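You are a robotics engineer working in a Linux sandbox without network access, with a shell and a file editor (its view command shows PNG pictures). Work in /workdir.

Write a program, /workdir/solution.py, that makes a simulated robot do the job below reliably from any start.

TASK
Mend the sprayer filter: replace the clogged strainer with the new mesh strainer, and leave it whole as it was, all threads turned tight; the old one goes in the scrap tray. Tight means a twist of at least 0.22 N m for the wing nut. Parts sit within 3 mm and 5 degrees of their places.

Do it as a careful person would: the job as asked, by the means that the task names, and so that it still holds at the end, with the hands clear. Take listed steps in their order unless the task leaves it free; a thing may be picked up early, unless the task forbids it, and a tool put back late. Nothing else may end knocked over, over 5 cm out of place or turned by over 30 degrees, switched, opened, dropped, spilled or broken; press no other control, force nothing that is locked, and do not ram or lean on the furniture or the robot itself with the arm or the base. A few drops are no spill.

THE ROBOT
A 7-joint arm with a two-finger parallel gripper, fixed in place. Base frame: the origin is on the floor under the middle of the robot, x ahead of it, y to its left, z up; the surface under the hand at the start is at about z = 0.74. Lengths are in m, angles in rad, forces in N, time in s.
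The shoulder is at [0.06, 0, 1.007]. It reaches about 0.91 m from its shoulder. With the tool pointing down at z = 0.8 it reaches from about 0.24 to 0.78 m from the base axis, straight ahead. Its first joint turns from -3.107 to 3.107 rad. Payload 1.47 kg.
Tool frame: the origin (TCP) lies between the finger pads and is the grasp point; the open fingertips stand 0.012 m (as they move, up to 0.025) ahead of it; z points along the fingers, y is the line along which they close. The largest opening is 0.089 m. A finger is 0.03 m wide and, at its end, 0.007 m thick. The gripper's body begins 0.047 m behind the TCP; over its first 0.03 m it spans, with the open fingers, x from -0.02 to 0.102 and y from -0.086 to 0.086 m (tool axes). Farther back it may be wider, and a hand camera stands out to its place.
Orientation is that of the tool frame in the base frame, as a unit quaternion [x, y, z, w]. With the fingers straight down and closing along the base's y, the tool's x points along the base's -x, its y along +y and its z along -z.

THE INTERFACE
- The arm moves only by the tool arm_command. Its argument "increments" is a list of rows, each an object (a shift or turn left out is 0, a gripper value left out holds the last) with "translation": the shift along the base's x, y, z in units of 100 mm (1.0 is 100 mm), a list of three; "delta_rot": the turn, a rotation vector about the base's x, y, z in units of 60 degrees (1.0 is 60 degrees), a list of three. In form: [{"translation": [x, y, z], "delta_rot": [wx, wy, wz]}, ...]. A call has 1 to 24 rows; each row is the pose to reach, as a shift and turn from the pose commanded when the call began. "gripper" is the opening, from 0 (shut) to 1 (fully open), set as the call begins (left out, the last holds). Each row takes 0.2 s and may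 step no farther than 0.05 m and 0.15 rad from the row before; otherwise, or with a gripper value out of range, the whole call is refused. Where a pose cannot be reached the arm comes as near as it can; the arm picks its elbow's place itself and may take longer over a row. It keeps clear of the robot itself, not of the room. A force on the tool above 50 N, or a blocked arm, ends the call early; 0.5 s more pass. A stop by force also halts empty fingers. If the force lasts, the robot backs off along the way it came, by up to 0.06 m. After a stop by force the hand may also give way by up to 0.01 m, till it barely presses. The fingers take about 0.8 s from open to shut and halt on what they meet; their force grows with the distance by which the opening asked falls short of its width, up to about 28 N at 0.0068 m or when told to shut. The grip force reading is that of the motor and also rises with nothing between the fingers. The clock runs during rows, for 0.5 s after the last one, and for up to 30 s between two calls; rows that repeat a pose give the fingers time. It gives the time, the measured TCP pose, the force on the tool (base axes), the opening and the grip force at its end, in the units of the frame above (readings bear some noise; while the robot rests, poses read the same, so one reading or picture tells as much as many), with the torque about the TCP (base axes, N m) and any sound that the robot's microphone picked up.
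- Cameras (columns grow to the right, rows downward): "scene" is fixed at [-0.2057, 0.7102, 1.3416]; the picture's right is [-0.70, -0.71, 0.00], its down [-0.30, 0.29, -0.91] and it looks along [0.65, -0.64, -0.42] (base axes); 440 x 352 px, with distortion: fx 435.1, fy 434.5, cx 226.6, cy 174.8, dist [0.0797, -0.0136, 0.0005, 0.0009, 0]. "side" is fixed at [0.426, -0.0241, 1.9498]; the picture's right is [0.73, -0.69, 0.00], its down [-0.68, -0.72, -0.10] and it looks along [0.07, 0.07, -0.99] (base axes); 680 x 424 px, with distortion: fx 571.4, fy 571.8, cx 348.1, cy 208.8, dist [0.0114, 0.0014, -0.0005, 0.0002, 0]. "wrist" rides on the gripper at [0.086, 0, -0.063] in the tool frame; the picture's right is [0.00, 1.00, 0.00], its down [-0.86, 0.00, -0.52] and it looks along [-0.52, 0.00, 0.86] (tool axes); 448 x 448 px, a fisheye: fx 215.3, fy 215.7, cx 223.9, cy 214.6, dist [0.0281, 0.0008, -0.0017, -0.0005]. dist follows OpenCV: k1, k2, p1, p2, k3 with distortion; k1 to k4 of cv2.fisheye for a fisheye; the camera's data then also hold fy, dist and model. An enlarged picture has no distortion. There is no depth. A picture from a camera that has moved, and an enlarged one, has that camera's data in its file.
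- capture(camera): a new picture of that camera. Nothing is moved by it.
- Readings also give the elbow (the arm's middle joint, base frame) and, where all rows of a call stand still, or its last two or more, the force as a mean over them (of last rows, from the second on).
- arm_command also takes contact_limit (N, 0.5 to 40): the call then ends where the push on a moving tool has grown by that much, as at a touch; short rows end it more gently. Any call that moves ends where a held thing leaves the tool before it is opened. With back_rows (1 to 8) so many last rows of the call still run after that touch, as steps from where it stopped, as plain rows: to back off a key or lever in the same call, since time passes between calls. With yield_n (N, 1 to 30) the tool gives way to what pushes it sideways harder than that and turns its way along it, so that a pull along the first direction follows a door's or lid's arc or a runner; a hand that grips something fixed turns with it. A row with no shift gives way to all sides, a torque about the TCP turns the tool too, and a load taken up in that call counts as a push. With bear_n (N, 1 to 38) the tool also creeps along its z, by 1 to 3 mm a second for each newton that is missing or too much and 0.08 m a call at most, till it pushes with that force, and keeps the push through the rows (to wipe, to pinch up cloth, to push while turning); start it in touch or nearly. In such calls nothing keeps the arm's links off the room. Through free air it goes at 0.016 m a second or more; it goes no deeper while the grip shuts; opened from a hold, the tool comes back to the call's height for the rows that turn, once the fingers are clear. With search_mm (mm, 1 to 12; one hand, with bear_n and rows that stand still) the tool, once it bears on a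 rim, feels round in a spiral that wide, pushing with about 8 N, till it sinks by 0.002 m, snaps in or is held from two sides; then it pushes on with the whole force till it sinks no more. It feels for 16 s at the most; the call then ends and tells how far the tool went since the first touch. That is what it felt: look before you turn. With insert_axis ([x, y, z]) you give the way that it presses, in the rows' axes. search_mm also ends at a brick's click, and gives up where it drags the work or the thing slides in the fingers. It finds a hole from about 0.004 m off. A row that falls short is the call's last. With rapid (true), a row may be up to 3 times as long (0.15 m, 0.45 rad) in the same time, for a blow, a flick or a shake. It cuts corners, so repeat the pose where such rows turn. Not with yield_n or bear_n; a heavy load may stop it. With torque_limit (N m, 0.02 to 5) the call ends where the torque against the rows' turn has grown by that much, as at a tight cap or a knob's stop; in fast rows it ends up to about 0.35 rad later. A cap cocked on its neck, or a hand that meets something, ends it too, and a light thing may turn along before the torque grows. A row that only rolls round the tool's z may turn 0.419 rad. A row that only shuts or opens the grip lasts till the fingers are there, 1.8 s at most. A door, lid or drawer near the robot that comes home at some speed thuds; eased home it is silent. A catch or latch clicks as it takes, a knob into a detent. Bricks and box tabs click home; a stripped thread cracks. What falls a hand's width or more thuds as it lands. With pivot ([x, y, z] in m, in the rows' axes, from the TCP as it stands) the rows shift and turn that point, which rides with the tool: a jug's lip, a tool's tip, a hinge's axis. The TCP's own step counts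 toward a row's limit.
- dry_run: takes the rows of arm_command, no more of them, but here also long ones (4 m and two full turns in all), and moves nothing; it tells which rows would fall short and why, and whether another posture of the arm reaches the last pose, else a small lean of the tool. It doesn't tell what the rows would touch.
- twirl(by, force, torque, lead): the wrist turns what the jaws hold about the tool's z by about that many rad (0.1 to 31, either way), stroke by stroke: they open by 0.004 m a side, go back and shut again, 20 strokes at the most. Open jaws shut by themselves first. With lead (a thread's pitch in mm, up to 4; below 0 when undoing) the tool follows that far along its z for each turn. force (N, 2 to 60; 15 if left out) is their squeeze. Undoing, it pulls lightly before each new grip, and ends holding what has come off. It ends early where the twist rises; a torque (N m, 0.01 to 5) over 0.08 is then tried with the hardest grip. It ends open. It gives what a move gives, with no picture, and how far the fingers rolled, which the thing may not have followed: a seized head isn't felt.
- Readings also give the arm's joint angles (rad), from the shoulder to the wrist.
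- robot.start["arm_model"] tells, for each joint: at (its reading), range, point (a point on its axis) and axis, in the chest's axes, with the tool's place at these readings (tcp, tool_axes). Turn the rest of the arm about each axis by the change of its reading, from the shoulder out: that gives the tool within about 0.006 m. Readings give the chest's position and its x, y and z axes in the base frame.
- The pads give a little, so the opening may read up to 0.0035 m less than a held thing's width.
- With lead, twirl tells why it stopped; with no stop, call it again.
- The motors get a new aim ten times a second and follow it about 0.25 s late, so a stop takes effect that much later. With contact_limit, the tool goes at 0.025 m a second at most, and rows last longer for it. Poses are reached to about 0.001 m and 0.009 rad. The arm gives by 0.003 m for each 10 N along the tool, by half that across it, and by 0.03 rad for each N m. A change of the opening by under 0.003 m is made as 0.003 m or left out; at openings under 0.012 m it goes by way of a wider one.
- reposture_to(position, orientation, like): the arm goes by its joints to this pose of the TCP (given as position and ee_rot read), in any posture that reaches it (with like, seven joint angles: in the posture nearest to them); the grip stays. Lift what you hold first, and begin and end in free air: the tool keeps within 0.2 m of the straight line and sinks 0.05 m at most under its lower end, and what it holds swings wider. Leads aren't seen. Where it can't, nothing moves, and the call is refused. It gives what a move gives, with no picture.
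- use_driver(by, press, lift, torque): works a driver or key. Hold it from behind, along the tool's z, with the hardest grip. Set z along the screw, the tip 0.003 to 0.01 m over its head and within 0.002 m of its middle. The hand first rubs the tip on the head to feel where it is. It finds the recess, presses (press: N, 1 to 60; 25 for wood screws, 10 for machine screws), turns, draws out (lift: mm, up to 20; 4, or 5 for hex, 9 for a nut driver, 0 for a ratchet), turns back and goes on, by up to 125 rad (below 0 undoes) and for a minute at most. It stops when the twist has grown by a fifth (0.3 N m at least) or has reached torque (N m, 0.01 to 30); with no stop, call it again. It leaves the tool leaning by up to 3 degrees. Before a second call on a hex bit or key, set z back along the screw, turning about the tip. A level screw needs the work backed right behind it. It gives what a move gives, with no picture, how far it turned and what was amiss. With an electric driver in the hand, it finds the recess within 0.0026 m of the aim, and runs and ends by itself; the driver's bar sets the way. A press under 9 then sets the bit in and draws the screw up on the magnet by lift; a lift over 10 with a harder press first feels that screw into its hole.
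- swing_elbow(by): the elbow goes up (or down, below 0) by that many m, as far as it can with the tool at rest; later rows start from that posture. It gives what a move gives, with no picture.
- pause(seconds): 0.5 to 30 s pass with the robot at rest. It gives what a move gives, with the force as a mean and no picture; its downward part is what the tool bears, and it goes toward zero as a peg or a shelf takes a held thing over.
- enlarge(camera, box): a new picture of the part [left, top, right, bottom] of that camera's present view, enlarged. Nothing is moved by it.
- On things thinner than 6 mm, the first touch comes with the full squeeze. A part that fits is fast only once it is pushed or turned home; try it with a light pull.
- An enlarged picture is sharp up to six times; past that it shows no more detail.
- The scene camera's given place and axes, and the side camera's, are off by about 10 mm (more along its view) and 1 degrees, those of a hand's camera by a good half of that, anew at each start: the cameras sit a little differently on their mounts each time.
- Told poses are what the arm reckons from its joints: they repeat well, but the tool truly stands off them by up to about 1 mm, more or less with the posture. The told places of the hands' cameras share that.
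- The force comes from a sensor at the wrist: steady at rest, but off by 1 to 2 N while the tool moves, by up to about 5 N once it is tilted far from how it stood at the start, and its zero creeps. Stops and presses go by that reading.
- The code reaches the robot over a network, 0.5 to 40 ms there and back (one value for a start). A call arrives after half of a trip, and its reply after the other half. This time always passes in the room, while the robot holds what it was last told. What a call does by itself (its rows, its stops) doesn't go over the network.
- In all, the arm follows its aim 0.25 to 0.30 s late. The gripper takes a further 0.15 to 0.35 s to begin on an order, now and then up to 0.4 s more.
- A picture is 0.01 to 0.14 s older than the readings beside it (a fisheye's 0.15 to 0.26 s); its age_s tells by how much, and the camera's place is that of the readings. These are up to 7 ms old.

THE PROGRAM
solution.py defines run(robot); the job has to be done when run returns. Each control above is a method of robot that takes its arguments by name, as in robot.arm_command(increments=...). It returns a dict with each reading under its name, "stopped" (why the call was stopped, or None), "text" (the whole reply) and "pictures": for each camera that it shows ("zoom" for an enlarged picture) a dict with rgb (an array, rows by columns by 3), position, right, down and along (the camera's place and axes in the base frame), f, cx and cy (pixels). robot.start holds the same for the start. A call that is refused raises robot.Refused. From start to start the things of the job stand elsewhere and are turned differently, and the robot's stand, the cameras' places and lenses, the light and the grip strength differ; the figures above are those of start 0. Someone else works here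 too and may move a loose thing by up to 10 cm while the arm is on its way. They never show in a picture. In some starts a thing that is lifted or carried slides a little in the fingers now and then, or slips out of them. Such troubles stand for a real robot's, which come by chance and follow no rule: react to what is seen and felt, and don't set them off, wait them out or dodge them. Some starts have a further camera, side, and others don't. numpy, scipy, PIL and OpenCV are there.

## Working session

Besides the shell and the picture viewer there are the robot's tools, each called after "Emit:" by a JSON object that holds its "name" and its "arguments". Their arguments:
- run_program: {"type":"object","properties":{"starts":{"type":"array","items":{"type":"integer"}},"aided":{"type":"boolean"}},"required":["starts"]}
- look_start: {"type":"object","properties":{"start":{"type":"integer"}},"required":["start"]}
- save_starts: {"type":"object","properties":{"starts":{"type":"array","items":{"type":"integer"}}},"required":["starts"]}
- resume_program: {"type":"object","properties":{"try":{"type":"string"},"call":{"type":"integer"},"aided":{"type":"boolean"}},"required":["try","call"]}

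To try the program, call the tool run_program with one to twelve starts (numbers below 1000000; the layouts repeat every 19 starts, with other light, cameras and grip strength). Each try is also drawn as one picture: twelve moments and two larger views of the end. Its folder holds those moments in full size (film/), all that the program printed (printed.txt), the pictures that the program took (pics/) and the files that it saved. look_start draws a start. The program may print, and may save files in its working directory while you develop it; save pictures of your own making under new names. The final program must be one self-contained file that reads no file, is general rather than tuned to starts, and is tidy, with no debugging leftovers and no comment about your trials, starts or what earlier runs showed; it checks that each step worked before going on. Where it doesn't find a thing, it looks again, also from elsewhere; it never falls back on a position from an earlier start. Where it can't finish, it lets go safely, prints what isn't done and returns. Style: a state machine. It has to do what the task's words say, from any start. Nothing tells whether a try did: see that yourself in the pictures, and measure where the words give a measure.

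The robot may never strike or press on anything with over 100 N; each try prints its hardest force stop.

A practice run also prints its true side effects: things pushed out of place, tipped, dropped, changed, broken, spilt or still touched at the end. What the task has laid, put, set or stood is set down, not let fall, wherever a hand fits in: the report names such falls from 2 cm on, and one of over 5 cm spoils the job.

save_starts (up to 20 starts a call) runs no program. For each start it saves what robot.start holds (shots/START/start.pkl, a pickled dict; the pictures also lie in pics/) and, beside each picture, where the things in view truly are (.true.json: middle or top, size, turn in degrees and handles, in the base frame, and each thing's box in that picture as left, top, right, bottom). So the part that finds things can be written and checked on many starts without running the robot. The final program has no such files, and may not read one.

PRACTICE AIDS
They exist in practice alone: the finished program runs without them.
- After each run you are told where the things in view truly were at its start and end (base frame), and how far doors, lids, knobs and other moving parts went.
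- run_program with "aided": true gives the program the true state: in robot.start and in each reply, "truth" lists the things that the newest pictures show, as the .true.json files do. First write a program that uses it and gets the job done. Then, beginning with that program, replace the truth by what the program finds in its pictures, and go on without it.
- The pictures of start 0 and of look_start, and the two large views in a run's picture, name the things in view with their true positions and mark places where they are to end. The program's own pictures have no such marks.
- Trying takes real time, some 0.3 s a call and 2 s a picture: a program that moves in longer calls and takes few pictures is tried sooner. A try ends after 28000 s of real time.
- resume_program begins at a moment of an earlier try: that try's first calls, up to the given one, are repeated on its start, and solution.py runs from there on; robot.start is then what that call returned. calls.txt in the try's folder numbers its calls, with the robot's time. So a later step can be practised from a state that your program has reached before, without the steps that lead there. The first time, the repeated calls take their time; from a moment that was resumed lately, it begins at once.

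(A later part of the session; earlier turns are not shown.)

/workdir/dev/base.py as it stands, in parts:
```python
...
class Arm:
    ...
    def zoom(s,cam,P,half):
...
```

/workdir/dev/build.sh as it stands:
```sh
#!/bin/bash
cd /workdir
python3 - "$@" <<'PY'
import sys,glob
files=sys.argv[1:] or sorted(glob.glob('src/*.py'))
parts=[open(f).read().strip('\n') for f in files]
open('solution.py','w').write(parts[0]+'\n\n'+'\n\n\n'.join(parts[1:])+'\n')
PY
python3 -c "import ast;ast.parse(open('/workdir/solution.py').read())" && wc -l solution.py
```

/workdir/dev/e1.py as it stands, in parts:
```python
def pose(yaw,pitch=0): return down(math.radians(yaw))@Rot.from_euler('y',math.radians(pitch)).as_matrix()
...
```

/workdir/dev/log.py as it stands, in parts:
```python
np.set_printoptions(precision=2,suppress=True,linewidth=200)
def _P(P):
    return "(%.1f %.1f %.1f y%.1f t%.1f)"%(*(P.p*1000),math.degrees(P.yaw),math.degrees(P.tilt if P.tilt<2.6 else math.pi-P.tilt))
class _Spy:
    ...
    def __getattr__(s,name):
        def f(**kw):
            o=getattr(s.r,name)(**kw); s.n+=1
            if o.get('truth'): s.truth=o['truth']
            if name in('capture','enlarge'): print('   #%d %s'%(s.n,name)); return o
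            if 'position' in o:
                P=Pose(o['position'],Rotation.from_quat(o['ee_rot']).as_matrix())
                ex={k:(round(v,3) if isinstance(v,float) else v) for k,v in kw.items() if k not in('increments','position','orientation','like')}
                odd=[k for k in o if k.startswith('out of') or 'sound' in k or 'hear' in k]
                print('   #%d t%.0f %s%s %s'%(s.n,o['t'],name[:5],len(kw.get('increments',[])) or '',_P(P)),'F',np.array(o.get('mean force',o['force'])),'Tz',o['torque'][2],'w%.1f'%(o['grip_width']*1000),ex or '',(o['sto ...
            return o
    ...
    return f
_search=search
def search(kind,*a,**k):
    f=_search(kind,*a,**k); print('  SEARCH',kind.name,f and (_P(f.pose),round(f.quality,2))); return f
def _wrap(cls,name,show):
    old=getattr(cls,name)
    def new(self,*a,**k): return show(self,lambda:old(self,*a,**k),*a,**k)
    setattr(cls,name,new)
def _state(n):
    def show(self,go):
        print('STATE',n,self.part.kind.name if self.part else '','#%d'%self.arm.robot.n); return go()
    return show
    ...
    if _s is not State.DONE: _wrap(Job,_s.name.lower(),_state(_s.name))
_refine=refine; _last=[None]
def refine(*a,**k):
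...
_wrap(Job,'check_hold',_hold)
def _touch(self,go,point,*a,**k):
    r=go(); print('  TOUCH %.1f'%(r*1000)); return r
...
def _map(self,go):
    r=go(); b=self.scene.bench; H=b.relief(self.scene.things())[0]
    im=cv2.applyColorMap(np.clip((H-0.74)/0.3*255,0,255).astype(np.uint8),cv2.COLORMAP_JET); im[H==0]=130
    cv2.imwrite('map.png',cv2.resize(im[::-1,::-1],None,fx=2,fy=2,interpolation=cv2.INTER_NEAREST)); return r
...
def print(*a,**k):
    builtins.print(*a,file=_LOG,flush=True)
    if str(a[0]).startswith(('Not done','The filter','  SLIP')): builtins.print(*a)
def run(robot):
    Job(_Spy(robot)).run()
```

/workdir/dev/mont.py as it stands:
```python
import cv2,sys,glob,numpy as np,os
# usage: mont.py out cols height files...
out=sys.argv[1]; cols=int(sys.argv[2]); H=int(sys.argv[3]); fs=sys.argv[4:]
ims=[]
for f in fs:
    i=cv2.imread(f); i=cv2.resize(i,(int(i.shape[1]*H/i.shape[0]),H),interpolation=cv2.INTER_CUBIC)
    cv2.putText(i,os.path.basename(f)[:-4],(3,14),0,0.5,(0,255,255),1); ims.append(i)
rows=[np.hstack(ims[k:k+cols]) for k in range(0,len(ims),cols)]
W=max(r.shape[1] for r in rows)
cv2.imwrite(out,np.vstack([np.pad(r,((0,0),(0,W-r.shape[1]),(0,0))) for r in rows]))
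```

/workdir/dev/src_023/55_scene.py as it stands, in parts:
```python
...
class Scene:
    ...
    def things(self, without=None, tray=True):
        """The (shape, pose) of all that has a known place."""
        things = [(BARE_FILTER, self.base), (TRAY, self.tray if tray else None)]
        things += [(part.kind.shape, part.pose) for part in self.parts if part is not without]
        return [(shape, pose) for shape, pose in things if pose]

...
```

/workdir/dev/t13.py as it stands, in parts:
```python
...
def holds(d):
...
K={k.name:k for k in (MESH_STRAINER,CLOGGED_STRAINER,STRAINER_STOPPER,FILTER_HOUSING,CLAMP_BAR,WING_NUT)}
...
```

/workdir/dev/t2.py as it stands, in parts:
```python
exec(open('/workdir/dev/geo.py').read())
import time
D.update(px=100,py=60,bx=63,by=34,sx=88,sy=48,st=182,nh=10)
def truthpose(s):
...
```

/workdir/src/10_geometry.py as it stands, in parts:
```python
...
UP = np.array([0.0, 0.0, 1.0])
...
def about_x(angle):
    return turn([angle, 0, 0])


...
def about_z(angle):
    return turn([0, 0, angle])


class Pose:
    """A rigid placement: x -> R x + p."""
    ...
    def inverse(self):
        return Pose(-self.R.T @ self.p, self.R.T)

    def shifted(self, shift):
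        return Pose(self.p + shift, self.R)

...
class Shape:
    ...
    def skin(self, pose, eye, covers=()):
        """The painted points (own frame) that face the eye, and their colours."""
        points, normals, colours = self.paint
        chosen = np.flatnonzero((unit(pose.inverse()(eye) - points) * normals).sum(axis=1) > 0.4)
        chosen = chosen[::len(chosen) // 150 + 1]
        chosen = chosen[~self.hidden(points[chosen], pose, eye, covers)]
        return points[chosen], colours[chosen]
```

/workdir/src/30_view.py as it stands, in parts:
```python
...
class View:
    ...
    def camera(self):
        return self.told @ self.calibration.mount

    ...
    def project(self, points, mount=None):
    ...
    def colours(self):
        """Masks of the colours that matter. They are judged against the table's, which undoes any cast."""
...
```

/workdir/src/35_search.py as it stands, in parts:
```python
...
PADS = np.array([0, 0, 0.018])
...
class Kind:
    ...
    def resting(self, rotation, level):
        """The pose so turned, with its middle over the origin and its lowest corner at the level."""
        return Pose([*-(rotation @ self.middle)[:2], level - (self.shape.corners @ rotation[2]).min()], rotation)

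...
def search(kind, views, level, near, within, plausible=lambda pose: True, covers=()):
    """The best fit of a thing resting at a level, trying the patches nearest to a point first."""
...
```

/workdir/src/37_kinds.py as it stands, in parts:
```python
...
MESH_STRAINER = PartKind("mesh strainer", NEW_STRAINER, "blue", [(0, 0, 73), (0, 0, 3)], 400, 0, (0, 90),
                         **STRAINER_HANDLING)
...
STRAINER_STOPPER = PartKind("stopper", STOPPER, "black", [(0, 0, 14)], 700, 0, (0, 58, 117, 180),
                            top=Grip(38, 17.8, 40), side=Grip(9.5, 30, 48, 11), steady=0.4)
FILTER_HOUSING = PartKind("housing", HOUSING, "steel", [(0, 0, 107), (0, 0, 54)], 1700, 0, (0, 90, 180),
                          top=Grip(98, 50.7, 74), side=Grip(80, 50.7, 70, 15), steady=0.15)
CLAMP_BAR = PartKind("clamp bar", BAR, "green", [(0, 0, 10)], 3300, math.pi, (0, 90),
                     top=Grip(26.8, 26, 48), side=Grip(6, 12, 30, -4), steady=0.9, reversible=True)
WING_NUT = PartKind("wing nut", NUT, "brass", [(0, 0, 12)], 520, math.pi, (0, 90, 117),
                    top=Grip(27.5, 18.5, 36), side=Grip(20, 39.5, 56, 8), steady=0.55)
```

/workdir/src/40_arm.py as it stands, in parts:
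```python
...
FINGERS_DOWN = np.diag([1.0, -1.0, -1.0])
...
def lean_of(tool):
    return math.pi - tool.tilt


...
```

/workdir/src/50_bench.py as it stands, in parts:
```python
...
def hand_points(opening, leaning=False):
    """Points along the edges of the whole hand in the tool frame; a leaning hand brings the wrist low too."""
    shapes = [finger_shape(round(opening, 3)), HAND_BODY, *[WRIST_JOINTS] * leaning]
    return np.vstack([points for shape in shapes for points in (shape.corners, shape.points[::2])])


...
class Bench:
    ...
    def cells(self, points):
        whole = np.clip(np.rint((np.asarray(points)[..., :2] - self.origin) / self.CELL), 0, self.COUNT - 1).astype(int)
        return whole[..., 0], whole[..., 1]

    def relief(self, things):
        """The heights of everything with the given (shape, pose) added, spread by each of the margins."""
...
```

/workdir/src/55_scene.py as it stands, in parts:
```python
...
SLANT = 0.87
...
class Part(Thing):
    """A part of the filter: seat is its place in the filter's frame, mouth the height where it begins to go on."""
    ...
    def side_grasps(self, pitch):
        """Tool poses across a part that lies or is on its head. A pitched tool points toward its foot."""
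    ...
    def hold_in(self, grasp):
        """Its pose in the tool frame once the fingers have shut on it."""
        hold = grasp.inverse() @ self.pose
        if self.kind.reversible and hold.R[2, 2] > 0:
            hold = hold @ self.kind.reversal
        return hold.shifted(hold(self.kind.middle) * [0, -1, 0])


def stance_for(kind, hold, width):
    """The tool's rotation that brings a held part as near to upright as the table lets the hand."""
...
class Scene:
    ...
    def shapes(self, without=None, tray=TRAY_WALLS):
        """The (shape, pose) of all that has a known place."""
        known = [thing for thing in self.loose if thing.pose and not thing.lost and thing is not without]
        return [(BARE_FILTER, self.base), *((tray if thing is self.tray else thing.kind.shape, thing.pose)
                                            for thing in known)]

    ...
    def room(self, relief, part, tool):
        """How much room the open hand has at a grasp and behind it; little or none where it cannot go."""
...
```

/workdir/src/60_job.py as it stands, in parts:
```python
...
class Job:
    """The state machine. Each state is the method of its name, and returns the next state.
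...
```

```bash
cd /workdir && python3 - <<'E'
s=open('dev/log.py').read()
a=s.index('_search=search'); b=s.index('def _wrap')
s=s[:a]+'''_SPY=[None]
def _truth(name):
    key={'wing nut':'nut','clamp bar':'bar','stopper':'stopper','housing':'housing','scrap tray':'tray'}.get(name,name)
    return [(np.array(t.get('centre',t.get('top')))*1000,t.get('yaw'),t.get('tilt')) for t in (_SPY[0].truth or []) if key in t['name']]
def _F(k,f): return f and '%s mid %s q %.2f sup %.2f'%(_P(f.pose),f.pose(k.middle)*1000,f.quality,f.support)
_examine=examine
def examine(kind,*a,**k):
    t=time.time(); f=_examine(kind,*a,**k); print('  EXAMINE',kind.name,_F(kind,f),'TRUE',_truth(kind.name),'%.0fs'%(time.time()-t)); return f
_in_hand=in_hand
def in_hand(kind,hold,view):
    f=_in_hand(kind,hold,view)
    print('  HOLD',kind.name,'d',(f.pose(hold.inverse()(PADS))-PADS)*1000,'rot',np.degrees(Rotation.from_matrix(f.pose.R@hold.R.T).as_rotvec()),'q %.2f'%f.quality); return f
'''+s[b:]
a=s.index('_refine=refine'); b=s.index('def _touch')
s=s[:a]+'''_refine=refine; _last=[]
def refine(*a,**k):
    _last.append(_refine(*a,**k)); return _last[-1]
def _sight(self,go,part):
    b=part.pose; _last.clear()
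    try: go()
    finally: print('  SIGHT',part.kind.name,'seated' if part.seated else 'loose',_P(part.pose),'d(tool)',(_last[0].pose.p-b.p)@self.arm.pose.R*1000,'q %.2f %.2f'%(_last[0].quality,_last[1].quality),'LOST'*part.lost)
_wrap(Job,'sight',_sight)
def _locate(self,go,thing,*a):
    t=time.time(); f=go(); print('  LOCATE',thing.kind.name,'lost'*thing.lost,_F(thing.kind,f),'TRUE',_truth(thing.kind.name),'%.0fs'%(time.time()-t)); return f
_wrap(Scene,'locate',_locate)
def _after(self,go,state,trouble):
    print('  TROUBLE',state.name,type(trouble).__name__,trouble,self.part and self.part.kind.name,'#%d'%self.arm.robot.n); return go()
_wrap(Job,'after',_after)
def _grasp(self,go,part,to_stand):
    t=go()
    if not part.upright or not part.seated and part.pose.tilt>0.001: print('  GRASP',part.kind.name,_P(t),'room %.0f'%(1000*self.room(self.bench.relief(self.shapes(without=part)),part,t)))
    return t
_wrap(Scene,'grasp',_grasp)
def _hold(self,go):
    r=go()
    if r: print('  SHIFTED',self.part.kind.name,'#%d'%self.arm.robot.n)
    return r
_wrap(Job,'check_hold',_hold)
'''+s[b:]
s=s.replace("self.scene.things()","self.scene.shapes()").replace("np.set_printoptions(precision=2","import time\nnp.set_printoptions(precision=1")
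s=s.replace("if name in('capture','enlarge'): print('   #%d %s'%(s.n,name)); return o","if name in('capture','enlarge'): print('   #%d %s'%(s.n,name)); return o")
s=s.replace("    Job(_Spy(robot)).run()","    _SPY[0]=_Spy(robot); Job(_SPY[0]).run()")
s=s.replace("print('STATE',n,self.part.kind.name if self.part else '','#%d'%self.arm.robot.n); return go()","if n!='CHOOSE': print('STATE',n,self.part.kind.name if self.part else '','#%d'%self.arm.robot.n)\n        return go()")
s=s.replace("('Not done','The filter','  SLIP')","('Not done','The filter')")
open('dev/log.py','w').write(s)
E
cat > dev/ev.sh <<'E'
#!/bin/bash
# events of runs
for d in "$@"; do echo "== $d"; grep -h "TROUBLE\|SHIFTED\|LOCATE\|EXAMINE\|LOST\|DROP\|Not done\|The filter\|Error" /workdir/runs/$d/log.txt | sed 's/array//g; s/  */ /g; s/\[ /[/g' | cut -c1-${W:-170}; grep -A8 Traceback /workdir/runs/$d/printed.txt | tail -4; done
E
chmod +x dev/ev.sh; dev/build.sh src/*.py dev/log.py; cat > dev/t14.py <<'E'
exec(open('/workdir/dev/geo.py').read())
# stances reachable from side grasps
for k in (MESH_STRAINER,FILTER_HOUSING,STRAINER_STOPPER,WING_NUT,CLAMP_BAR):
    for tilt in k.tilts[1:]:
        p=Part(k,0,0,seated=False); p.pose=k.resting(about_z(-math.pi/2)@about_x(tilt),0.74).shifted([0.55,0,0])
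        for pitch in (SLANT,0):
            if k is CLAMP_BAR and pitch: continue
            out=[]
            for t in p.side_grasps(pitch)[:2]:
                h=p.hold_in(t); s=stance_for(k,h,k.side.width)
                hand=hand_points(k.side.opening,pitch>0)
                out.append('low %.1f -> lean %.0f tilt %.0f gap %.1f'%((t(np.vstack([hand,hand_points(k.side.width)]))[:,2].min()-0.74)*1000,math.degrees(lean_of(Pose(R=s))),math.degrees(Pose(R=s@h.R).tilt),1000*((hand_points(k.side.width)@s[2]).min()-(h(k.shape.corners)@s[2]).min())))
            print(k.name,round(math.degrees(tilt)),pitch,out)
E
python3 dev/t14.py
```

```text
1941 solution.py
mesh strainer 90 0.87 ['low 2.0 -> lean 40 tilt 0 gap 34.7', 'low 2.0 -> lean 40 tilt 0 gap 34.7']
mesh strainer 90 0 ['low 2.0 -> lean 0 tilt 90 gap 2.0', 'low 2.0 -> lean 0 tilt 90 gap 2.0']
housing 90 0.87 ['low 10.2 -> lean 40 tilt 0 gap 60.7']
housing 90 0 ['low 10.2 -> lean 0 tilt 90 gap 10.2', 'low 10.2 -> lean 0 tilt 90 gap 10.2']
housing 180 0.87 ['low 65.0 -> lean 40 tilt 90 gap 5.9', 'low 65.0 -> lean 40 tilt 90 gap 5.8']
housing 180 0 ['low 71.4 -> lean 0 tilt 180 gap 71.4', 'low 71.4 -> lean 0 tilt 180 gap 71.4']
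stopper 58 0.87 ['low 2.5 -> lean 1 tilt 8 gap 3.3']
stopper 58 0 ['low 2.5 -> lean 0 tilt 58 gap 2.5', 'low 2.5 -> lean 0 tilt 58 gap 2.5']
stopper 117 0.87 ['low 3.4 -> lean 9 tilt 58 gap 3.1']
stopper 117 0 ['low 3.4 -> lean 0 tilt 117 gap 3.4', 'low 3.4 -> lean 0 tilt 117 gap 3.4']
stopper 180 0.87 ['low 4.5 -> lean 13 tilt 117 gap 2.6', 'low 4.5 -> lean 13 tilt 117 gap 2.6']
stopper 180 0 ['low 4.5 -> lean 0 tilt 180 gap 4.5', 'low 4.5 -> lean 0 tilt 180 gap 4.5']
wing nut 90 0.87 ['low 2.0 -> lean 30 tilt 11 gap 5.2']
wing nut 90 0 ['low 2.0 -> lean 0 tilt 90 gap 2.0', 'low 2.0 -> lean 58 tilt 32 gap 5.3']
wing nut 117 0.87 ['low 2.0 -> lean 36 tilt 32 gap 4.2']
wing nut 117 0 ['low 2.0 -> lean 0 tilt 117 gap 2.0', 'low 2.0 -> lean 0 tilt 117 gap 2.0']
clamp bar 90 0 ['low 17.0 -> lean 38 tilt 52 gap 9.0', 'low 17.0 -> lean 38 tilt 52 gap 9.0']
```

Emit:
{"name": "run_program", "arguments": {"starts": [3,4,6,9,11], "aided": true}}

```text
start 3: the program ran to its end; ended at 1206 s after 665 calls; force stops 0; side effects: none; picture: runs/024_start3/film.png
truly, at the start (base frame, m): mesh strainer middle [0.531, -0.033, 0.778], turned 118.0 degrees; filter housing middle [0.52, 0.12, 0.84], turned -90.0 degrees; clamp bar middle [0.52, 0.12, 0.9], turned -90.0 degrees; wing nut middle [0.52, 0.168, 0.919], turned -90.0 degrees; wing nut middle [0.52, 0.072, 0.919], turned -90.0 degrees; scrap tray top [0.554, 0.404, 0.744], turned -50.0 degrees; scrap tray middle [0.554, 0.404, 0.76], turned -50.0 degrees
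truly, at the end (base frame, m): mesh strainer middle [0.52, 0.12, 0.832], turned 75.0 degrees; filter housing middle [0.52, 0.121, 0.84], turned -90.0 degrees; clamp bar middle [0.52, 0.12, 0.9], turned -90.0 degrees; wing nut middle [0.52, 0.168, 0.919], turned -91.0 degrees; wing nut middle [0.52, 0.072, 0.919], turned 85.0 degrees; clogged strainer middle [0.555, 0.404, 0.782], turned -149.0 degrees; scrap tray top [0.554, 0.404, 0.744], turned -50.0 degrees; scrap tray middle [0.554, 0.404, 0.76], turned -50.0 degrees
Not done, because the clogged strainer is nowhere to be seen: the clogged strainer is not in the tray.

start 4: the program crashed; ended at 541 s after 309 calls; force stops 0; side effects: none; picture: runs/024_start4/film.png
truly, at the start (base frame, m): mesh strainer middle [0.443, -0.03, 0.754], turned 2.0 degrees; filter housing middle [0.47, 0.12, 0.84], turned -90.0 degrees; clamp bar middle [0.47, 0.12, 0.9], turned -90.0 degrees; wing nut middle [0.47, 0.168, 0.919], turned -90.0 degrees; wing nut middle [0.47, 0.072, 0.919], turned -90.0 degrees; scrap tray top [0.508, 0.409, 0.744], turned -73.0 degrees
truly, at the end (base frame, m): mesh strainer middle [0.443, -0.03, 0.754], turned 2.0 degrees; strainer stopper middle [0.368, 0.396, 0.753], turned -157.0 degrees; filter housing middle [0.332, 0.161, 0.794], turned -150.0 degrees; clamp bar middle [0.638, 0.27, 0.746], turned -180.0 degrees; wing nut middle [0.602, 0.162, 0.753], turned 179.0 degrees; wing nut middle [0.403, 0.305, 0.753], turned -147.0 degrees; clogged strainer middle [0.491, 0.346, 0.782], turned -163.0 degrees; scrap tray top [0.508, 0.409, 0.744], turned -73.0 degrees; scrap tray middle [0.508, 0.409, 0.76], turned -73.0 degrees
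Traceback (most recent call last):
  File "solution.py", line 1941, in run
    _SPY[0]=_Spy(robot); Job(_SPY[0]).run()
                         ~~~~~~~~~~~~~~~~^^
  File "solution.py", line 1318, in run
    state = getattr(self, state.name.lower())()
  File "solution.py", line 1894, in new
    def new(self,*a,**k): return show(self,lambda:old(self,*a,**k),*a,**k)
                                 ~~~~^^^^^^^^^^^^^^^^^^^^^^^^^^^^^^^^^^^^^
  File "solution.py", line 1899, in show
    return go()
  File "solution.py", line 1894, in <lambda>
    def new(self,*a,**k): return show(self,lambda:old(self,*a,**k),*a,**k)
                                                  ~~~^^^^^^^^^^^^^
  File "solution.py", line 1795, in seek
    self.find(lost, views)
    ~~~~~~~~~^^^^^^^^^^^^^
  File "solution.py", line 1804, in find
    fit = scene.locate(thing, views, 0.45 if count < 2 else 1.5, mirages)
  File "solution.py", line 1894, in new
    def new(self,*a,**k): return show(self,lambda:old(self,*a,**k),*a,**k)
                                 ~~~~^^^^^^^^^^^^^^^^^^^^^^^^^^^^^^^^^^^^^
  File "solution.py", line 1912, in _locate
    t=time.time(); f=go(); print('  LOCATE',thing.kind.name,'lost'*thing.lost,_F(thing.kind,f),'TRUE',_truth(thing.kind.name),'%.0fs'%(time.time()-t)); return f
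                                                            ~~~~~~^~~~~~~~~~~
TypeError: can't multiply sequence by non-int of type 'numpy.bool'

start 6: the program ran to its end; ended at 1129 s after 679 calls; force stops 0; side effects: none; picture: runs/024_start6/film.png
truly, at the start (base frame, m): mesh strainer middle [0.285, 0.45, 0.778], turned 75.0 degrees; filter housing middle [0.389, 0.488, 0.84], turned -45.0 degrees; clamp bar middle [0.389, 0.488, 0.9], turned -45.0 degrees; wing nut middle [0.355, 0.522, 0.919], turned -45.0 degrees; wing nut middle [0.423, 0.454, 0.919], turned -45.0 degrees; scrap tray top [0.152, 0.698, 0.744], turned -65.0 degrees
truly, at the end (base frame, m): mesh strainer middle [0.389, 0.488, 0.832], turned 30.0 degrees; filter housing middle [0.389, 0.488, 0.84], turned -44.0 degrees; clamp bar middle [0.388, 0.489, 0.9], turned -45.0 degrees; wing nut middle [0.355, 0.522, 0.919], turned -45.0 degrees; wing nut middle [0.423, 0.454, 0.919], turned -52.0 degrees; clogged strainer middle [0.153, 0.698, 0.782], turned -90.0 degrees; scrap tray top [0.152, 0.698, 0.744], turned -65.0 degrees; scrap tray middle [0.152, 0.698, 0.76], turned -65.0 degrees
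The filter is mended.

start 9: the program ran to its end; ended at 1013 s after 618 calls; force stops 0; side effects: none; picture: runs/024_start9/film.png
truly, at the start (base frame, m): mesh strainer middle [0.653, 0.039, 0.778], turned -179.0 degrees; filter housing middle [0.57, 0.07, 0.84], turned -90.0 degrees; clamp bar middle [0.57, 0.07, 0.9], turned -90.0 degrees; wing nut middle [0.57, 0.118, 0.919], turned -90.0 degrees; wing nut middle [0.57, 0.022, 0.919], turned -90.0 degrees; scrap tray top [0.483, 0.307, 0.744], turned -67.0 degrees; scrap tray middle [0.483, 0.307, 0.76], turned -67.0 degrees
truly, at the end (base frame, m): mesh strainer middle [0.569, 0.07, 0.832], turned 97.0 degrees; filter housing middle [0.57, 0.069, 0.84], turned -90.0 degrees; clamp bar middle [0.57, 0.07, 0.9], turned 90.0 degrees; wing nut middle [0.57, 0.118, 0.919], turned -88.0 degrees; wing nut middle [0.57, 0.022, 0.919], turned -96.0 degrees; clogged strainer middle [0.483, 0.307, 0.782], turned -147.0 degrees; scrap tray top [0.483, 0.307, 0.744], turned -67.0 degrees; scrap tray middle [0.483, 0.307, 0.76], turned -67.0 degrees
The filter is mended.

start 11: the program ran to its end; ended at 991 s after 603 calls; force stops 0; side effects: none; picture: runs/024_start11/film.png
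truly, at the start (base frame, m): mesh strainer middle [0.481, 0.007, 0.778], turned 179.0 degrees; filter housing middle [0.47, 0.17, 0.84], turned -90.0 degrees; clamp bar middle [0.47, 0.17, 0.9], turned -90.0 degrees; wing nut middle [0.47, 0.218, 0.919], turned -90.0 degrees; wing nut middle [0.47, 0.122, 0.919], turned -90.0 degrees; scrap tray top [0.433, 0.5, 0.744], turned -114.0 degrees
truly, at the end (base frame, m): mesh strainer middle [0.47, 0.17, 0.832], turned 80.0 degrees; filter housing middle [0.47, 0.17, 0.84], turned -172.0 degrees; clamp bar middle [0.47, 0.17, 0.9], turned -90.0 degrees; wing nut middle [0.47, 0.218, 0.919], turned -105.0 degrees; wing nut middle [0.47, 0.122, 0.919], turned -89.0 degrees; clogged strainer middle [0.433, 0.499, 0.782], turned -122.0 degrees; scrap tray top [0.433, 0.5, 0.744], turned -114.0 degrees; scrap tray middle [0.433, 0.5, 0.76], turned -114.0 degrees
The filter is mended.
```

```bash
cd /workdir; dev/ev.sh 024_start{3,4,6,9,11}; grep -h "SIGHT clog\|SIGHT scrap\|SIGHT mesh" runs/024_*/log.txt | sed 's/  */ /g' | cut -c1-130
```

```text
== 024_start3
 SIGHT clogged strainer loose (553.4 404.1 744.3 y-149.9 t0.0) d(tool) [0.4 0.9 0.2] q 0.37 0.38 LOST
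 TROUBLE INSPECT Surprise wing nut #581
 LOCATE clogged strainer lost (554.1 404.0 741.1 y0.0 t0.0) mid [554.1 404. 779.1] q 0.78 sup 0.86 TRUE [(([555., 404., 782.]), -149.0, 0)] 1s
 EXAMINE clogged strainer (554.4 403.8 744.3 y0.0 t0.1) mid [554.4 403.8 782.3] q 0.34 sup 0.81 TRUE [(([555., 404., 782.]), -149.0, 0)] 1s
 LOCATE clogged strainer lost None TRUE [(([555., 404., 782.]), -149.0, 0)] 28s
 LOCATE clogged strainer lost (553.4 403.7 782.3 y0.0 t0.0) mid [553.4 403.7 820.3] q 0.49 sup 0.57 TRUE [(([555., 404., 782.]), -149.0, 0)] 42s
 EXAMINE clogged strainer (553.9 403.3 777.0 y-0.0 t3.4) mid [555.3 405.1 814.9] q 0.15 sup 0.27 TRUE [(([555., 404., 782.]), -149.0, 0)] 1s
 LOCATE clogged strainer lost None TRUE [(([555., 404., 782.]), -149.0, 0)] 27s
 LOCATE clogged strainer lost (581.4 443.3 796.3 y122.3 t90.0) mid [613.6 463.6 796.3] q 0.34 sup 0.34 TRUE [(([555., 404., 782.]), -149.0, 0)] 28s
 EXAMINE clogged strainer (588.5 451.5 804.0 y130.2 t88.7) mid [617.6 476. 804.9] q 0.16 sup 0.16 TRUE [(([555., 404., 782.]), -149.0, 0)] 1s
 LOCATE clogged strainer lost (581.4 443.3 796.3 y122.3 t90.0) mid [613.6 463.6 796.3] q 0.34 sup 0.34 TRUE [(([555., 404., 782.]), -149.0, 0)] 28s
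 EXAMINE clogged strainer (586.4 483.9 787.5 y39.9 t89.4) mid [610.7 454.7 787.9] q 0.18 sup 0.18 TRUE [(([555., 404., 782.]), -149.0, 0)] 1s
 TROUBLE SEEK Stuck the clogged strainer is nowhere to be seen wing nut #663
Not done, because the clogged strainer is nowhere to be seen: the clogged strainer is not in the tray.
== 024_start4
 TROUBLE SCRAP Surprise clogged strainer #260
 TROUBLE SCRAP Surprise clogged strainer #279
  File "solution.py", line 1941, in run
    _SPY[0]=_Spy(robot); Job(_SPY[0]).run()
                         ~~~~~~~~~~~~~~~~^^
  File "solution.py", line 1318, in run
== 024_start6
 TROUBLE PICK Slipped clamp bar #208
 LOCATE clamp bar lost (389.1 487.9 892.9 y-45.3 t0.5) mid [389.2 487.8 898.9] q 0.84 sup 0.84 TRUE [(([389., 488., 900.]), -45.0, 0)] 5s
 EXAMINE clamp bar (389.0 488.0 893.9 y-45.0 t0.4) mid [389. 488. 899.9] q 0.87 sup 0.87 TRUE [(([389., 488., 900.]), -45.0, 0)] 1s
 SHIFTED housing #253
 SIGHT wing nut loose (431.1 277.6 739.9 y61.0 t0.0) d(tool) [-0.6 -1.5 0. ] q 0.00 0.00 LOST
 TROUBLE PICK Surprise wing nut #408
 LOCATE wing nut lost (350.9 287.7 739.5 y59.6 t0.0) mid [350.9 287.7 752.2] q 0.70 sup 0.86 TRUE [(([197., 530., 753.]), -94.0, 0), (([351., 288., 753.]), -121.0, 0)] 1s
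 EXAMINE wing nut (351.7 287.5 739.6 y59.0 t0.3) mid [351.6 287.5 752.3] q 0.82 sup 0.82 TRUE [(([197., 530., 753.]), -94.0, 0), (([351., 288., 753.]), -121.0, 0)] 1s
 TROUBLE FIT Slipped wing nut #438
 LOCATE wing nut lost (350.0 286.6 739.7 y61.6 t0.0) mid [350. 286.6 752.4] q 0.83 sup 0.83 TRUE [(([197., 530., 753.]), -94.0, 0), (([351., 287., 753.]), -120.0, 0)] 1s
 EXAMINE wing nut (350.8 286.7 740.2 y60.5 t0.4) mid [350.8 286.8 752.9] q 0.79 sup 0.79 TRUE [(([197., 530., 753.]), -94.0, 0), (([351., 287., 753.]), -120.0, 0)] 1s
 SIGHT clogged strainer loose (152.6 697.8 743.9 y-89.7 t0.0) d(tool) [0.3 0. 0. ] q 0.35 0.35 LOST
 TROUBLE INSPECT Surprise wing nut #657
 LOCATE clogged strainer lost (152.7 698.7 740.6 y0.0 t0.0) mid [152.7 698.7 778.6] q 0.83 sup 0.83 TRUE [(([153., 698., 782.]), -90.0, 0)] 1s
 EXAMINE clogged strainer (152.6 698.1 743.7 y0.0 t0.2) mid [152.5 698.1 781.7] q 0.76 sup 0.81 TRUE [(([153., 698., 782.]), -90.0, 0)] 1s
The filter is mended.
== 024_start9
 TROUBLE PARK Slipped wing nut #199
 LOCATE wing nut lost (648.4 237.2 739.9 y23.1 t0.0) mid [648.4 237.2 752.6] q 0.85 sup 0.85 TRUE [(([450., -69., 753.]), -173.0, 0), (([649., 238., 753.]), -158.0, 0)] 1
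 EXAMINE wing nut (649.2 237.9 741.8 y22.0 t0.2) mid [649.2 237.8 754.5] q 0.76 sup 0.76 TRUE [(([450., -69., 753.]), -173.0, 0), (([649., 238., 753.]), -158.0, 0)] 1s
 TROUBLE PICK Slipped clamp bar #376
 LOCATE clamp bar lost (417.8 93.6 740.0 y60.0 t0.0) mid [417.8 93.6 746. ] q 0.86 sup 0.86 TRUE [(([418., 94., 746.]), -120.0, 0)] 1s
 EXAMINE clamp bar (417.7 93.7 739.6 y60.0 t0.8) mid [417.8 93.6 745.6] q 0.91 sup 0.91 TRUE [(([418., 94., 746.]), -120.0, 0)] 1s
The filter is mended.
== 024_start11
 TROUBLE PICK Slipped housing #218
 LOCATE stopper (480.4 15.6 800.5 y1.8 t117.0) mid [480.8 4.4 794.8] q 0.44 sup 0.90 TRUE [] 9s
 LOCATE housing lost (469.3 170.5 781.4 y-90.0 t0.5) mid [469.6 170. 835.4] q 0.83 sup 0.83 TRUE [(([470., 171., 840.]), -87.0, 0)] 2s
 EXAMINE housing (469.4 169.7 784.2 y-0.0 t0.2) mid [469.6 169.8 838.2] q 0.62 sup 0.62 TRUE [(([470., 171., 840.]), -87.0, 0)] 1s
The filter is mended.
 SIGHT clogged strainer seated (469.5 169.0 793.7 y-90.0 t0.0) d(tool) [ 0.7 -0.5 0.2] q 0.83 0.89 
 SIGHT scrap tray loose (432.9 498.3 739.7 y65.7 t0.0) d(tool) [-0.6 1.6 0.4] q 0.95 0.94 
 SIGHT mesh strainer loose (480.4 6.8 739.7 y0.0 t0.0) d(tool) [ 0.5 -0.2 0.2] q 0.82 0.87 
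 SIGHT scrap tray loose (432.6 498.1 739.7 y65.7 t0.0) d(tool) [-0.3 -0.1 0.6] q 0.93 0.93 
 SIGHT clogged strainer loose (433.0 498.6 743.5 y-120.2 t0.0) d(tool) [-0.1 0.1 0.2] q 0.82 0.85 
 SIGHT clogged strainer seated (519.8 119.8 794.3 y-90.0 t0.0) d(tool) [1.1 0.4 0. ] q 0.45 0.59 
 SIGHT scrap tray loose (554.1 404.3 740.3 y129.9 t0.0) d(tool) [ 0.1 -1.8 0.5] q 0.94 0.97 
 SIGHT mesh strainer loose (531.1 -33.0 740.3 y0.0 t0.0) d(tool) [ 0.2 -0. 0.3] q 0.75 0.80 
 SIGHT scrap tray loose (553.9 403.6 740.3 y130.0 t0.0) d(tool) [-0.6 0.4 0.5] q 0.93 0.97 
 SIGHT clogged strainer loose (553.4 404.1 744.3 y-149.9 t0.0) d(tool) [0.4 0.9 0.2] q 0.37 0.38 LOST
 SIGHT clogged strainer seated (470.4 119.5 794.1 y-90.1 t0.0) d(tool) [ 1.2 -0.2 -0.2] q 0.83 0.84 
 SIGHT scrap tray loose (506.6 406.4 729.1 y106.7 t2.0) d(tool) [-2.7 0.1 0.1] q 0.86 0.97 
 SIGHT scrap tray loose (506.2 407.0 729.1 y106.7 t2.0) d(tool) [ 0.1 -0.7 0. ] q 0.97 0.97 
 SIGHT scrap tray loose (506.5 406.7 729.1 y106.7 t2.0) d(tool) [0. 0.4 0. ] q 0.97 0.96 
 SIGHT clogged strainer seated (388.8 487.8 793.9 y-45.1 t0.0) d(tool) [ 0.4 -0.8 -0.1] q 0.60 0.66 
 SIGHT scrap tray loose (152.4 697.9 739.9 y115.3 t0.0) d(tool) [0.5 0. 0.2] q 0.96 0.94 
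 SIGHT mesh strainer loose (284.7 450.5 739.9 y0.0 t0.0) d(tool) [-0.2 -0.3 -0. ] q 0.82 0.83 
 SIGHT scrap tray loose (152.0 697.9 739.9 y115.3 t0.0) d(tool) [-0.1 -0.4 0.5] q 0.95 0.94 
 SIGHT clogged strainer loose (152.6 697.8 743.9 y-89.7 t0.0) d(tool) [0.3 0. 0. ] q 0.35 0.35 LOST
 SIGHT scrap tray loose (151.8 697.9 739.9 y115.3 t0.0) d(tool) [-0. -0.3 0.5] q 0.95 0.94 
 SIGHT clogged strainer loose (152.7 698.1 743.7 y0.0 t0.2) d(tool) [ 0.1 0.1 -0. ] q 0.60 0.53 
 SIGHT clogged strainer seated (570.4 69.5 794.1 y-90.1 t0.0) d(tool) [ 0.3 -0.6 -0. ] q 0.84 0.84 
 SIGHT scrap tray loose (483.0 306.6 740.1 y113.3 t0.0) d(tool) [-1.3 -0.6 0.2] q 0.93 0.94 
 SIGHT mesh strainer loose (653.2 38.5 740.1 y0.0 t0.0) d(tool) [ 0.1 -1.5 0. ] q 0.79 0.82 
 SIGHT scrap tray loose (482.9 306.6 740.1 y113.4 t0.0) d(tool) [-0. -0.1 0.6] q 0.90 0.93 
 SIGHT clogged strainer loose (482.6 306.9 744.0 y-149.9 t0.2) d(tool) [-0.2 -0.8 0.2] q 0.72 0.83 
```

```bash
cd /workdir && cat > dev/pic.py <<'E'
import sys,glob,re
def pics(run):
    """log line index -> picture file, for capture/enlarge calls"""
    d=f'/workdir/runs/{run}/'; L=open(d+'log.txt').read().split('\n')
    Z=sorted(glob.glob(d+'pics/*zoom.png'),key=lambda f:int(f.split('/')[-1].split('_')[0])); W=sorted(glob.glob(d+'pics/*wrist.png'),key=lambda f:int(f.split('/')[-1].split('_')[0]))[1:]
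    out=[]; z=w=0; last=None
    for x in L:
        if re.match(r'   #\d+ enlarge',x): last=Z[z]; z+=1
        if re.match(r'   #\d+ capture',x): last=W[w]; w+=1
        out.append((x,last))
    return out
if __name__=='__main__':
    for run in sys.argv[2:]:
        print(*[f for x,f in pics(run) if re.search(sys.argv[1],x)])
E
python3 dev/mont.py dev/a.png 6 260 $(python3 dev/pic.py "SIGHT clog" 024_start{3,6,9,11}) $(python3 dev/pic.py "SIGHT scrap" 024_start4 | cut -d' ' -f1) $(python3 dev/pic.py "HOLD clog" 024_start3)
```

```text
(no output)
```

View /workdir/dev/a.png

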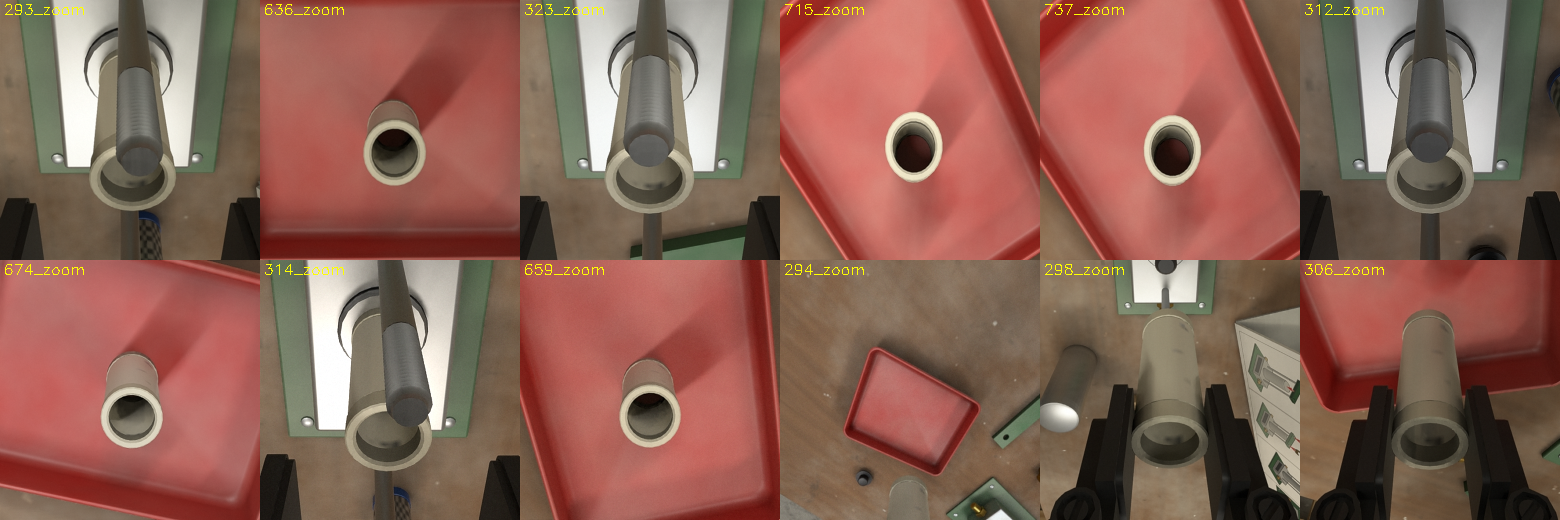

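```bash
cd /workdir && cat > dev/t15.py <<'E'
exec(open('/workdir/dev/t13.py').read().split("if __name__")[0])
np.set_printoptions(precision=2)
for s in [x for x in sorted(os.listdir('/workdir/runs')) if x[:3] in('023','024')]:
    for name,v,f in holds(f'/workdir/runs/{s}/'):
        if name!='clogged strainer': continue
        k=K[name]; h=in_hand(k,Pose(UP*k.top.along,FINGERS_DOWN),v).pose
        p,c=k.shape.skin(h,v.camera.p,v.covers); px=v.project(h(p)); ch=(v.chroma-v.calibration.wood)[v.cells(px)]
        w=(ch[:,0]-ch[:,1])/2; pu=ch[:,0]+ch[:,1]; top=p[:,2]>0.0755
        q=lambda a:np.percentile(a,[10,50,90])
        print(s[4:],'wood',v.calibration.wood,'warm',q(w),'purple',q(pu),'light',q(ch[:,2]),'top',np.median(w[top]).round(2),np.median(pu[top]).round(2),'%.2f'%v.colours['beige'][v.cells(px)].mean()); break
E
python3 dev/t15.py | sed 's/  */ /g'
```

```text
start10 wood [ 0.19 -0.23 4.67] warm [-0.1 -0.09 -0.07] purple [-0.09 -0.07 -0.06] light [-0.38 0.22 0.27] top -0.1 -0.08 0.88
start11 wood [ 0.23 -0.26 4.7 ] warm [-0.14 -0.13 -0.11] purple [-0.09 -0.07 -0.06] light [-0.26 0.24 0.29] top -0.12 -0.08 0.85
start3 wood [ 0.23 -0.29 4.68] warm [-0.15 -0.13 -0.12] purple [-0.09 -0.07 -0.05] light [-0.29 0.12 0.22] top -0.15 -0.07 0.70
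start5 wood [ 0.17 -0.24 4.63] warm [-0.09 -0.08 -0.06] purple [-0.08 -0.06 -0.05] light [-0.37 0.08 0.15] top -0.09 -0.07 0.89
start7 wood [ 0.21 -0.24 4.92] warm [-0.09 -0.08 -0.07] purple [-0.06 -0.04 -0.03] light [-0.1 0.21 0.24] top -0.09 -0.05 0.96
start8 wood [ 0.23 -0.27 4.7 ] warm [-0.08 -0.07 -0.04] purple [-0.08 -0.06 -0.04] light [-0.27 0.26 0.31] top -0.08 -0.07 0.91
start9 wood [ 0.2 -0.22 4.76] warm [-0.13 -0.12 -0.1 ] purple [-0.07 -0.04 -0.03] light [-0.13 0.17 0.2 ] top -0.13 -0.06 0.96
start11 wood [ 0.23 -0.26 4.7 ] warm [-0.14 -0.13 -0.11] purple [-0.09 -0.07 -0.05] light [-0.26 0.22 0.27] top -0.13 -0.07 0.84
start3 wood [ 0.23 -0.29 4.68] warm [-0.15 -0.14 -0.13] purple [-0.08 -0.07 -0.05] light [-0.27 0.18 0.26] top -0.15 -0.07 0.70
start4 wood [ 0.2 -0.22 4.7 ] warm [-0.12 -0.11 -0.09] purple [-0.08 -0.05 -0.03] light [-0.15 0.27 0.34] top -0.11 -0.07 0.91
start6 wood [ 0.22 -0.26 4.74] warm [-0.14 -0.14 -0.11] purple [-0.07 -0.05 -0.04] light [-0.02 0.33 0.41] top -0.14 -0.06 0.66
start9 wood [ 0.2 -0.22 4.76] warm [-0.13 -0.12 -0.11] purple [-0.07 -0.04 -0.04] light [-0.13 0.22 0.26] top -0.13 -0.06 0.96
```

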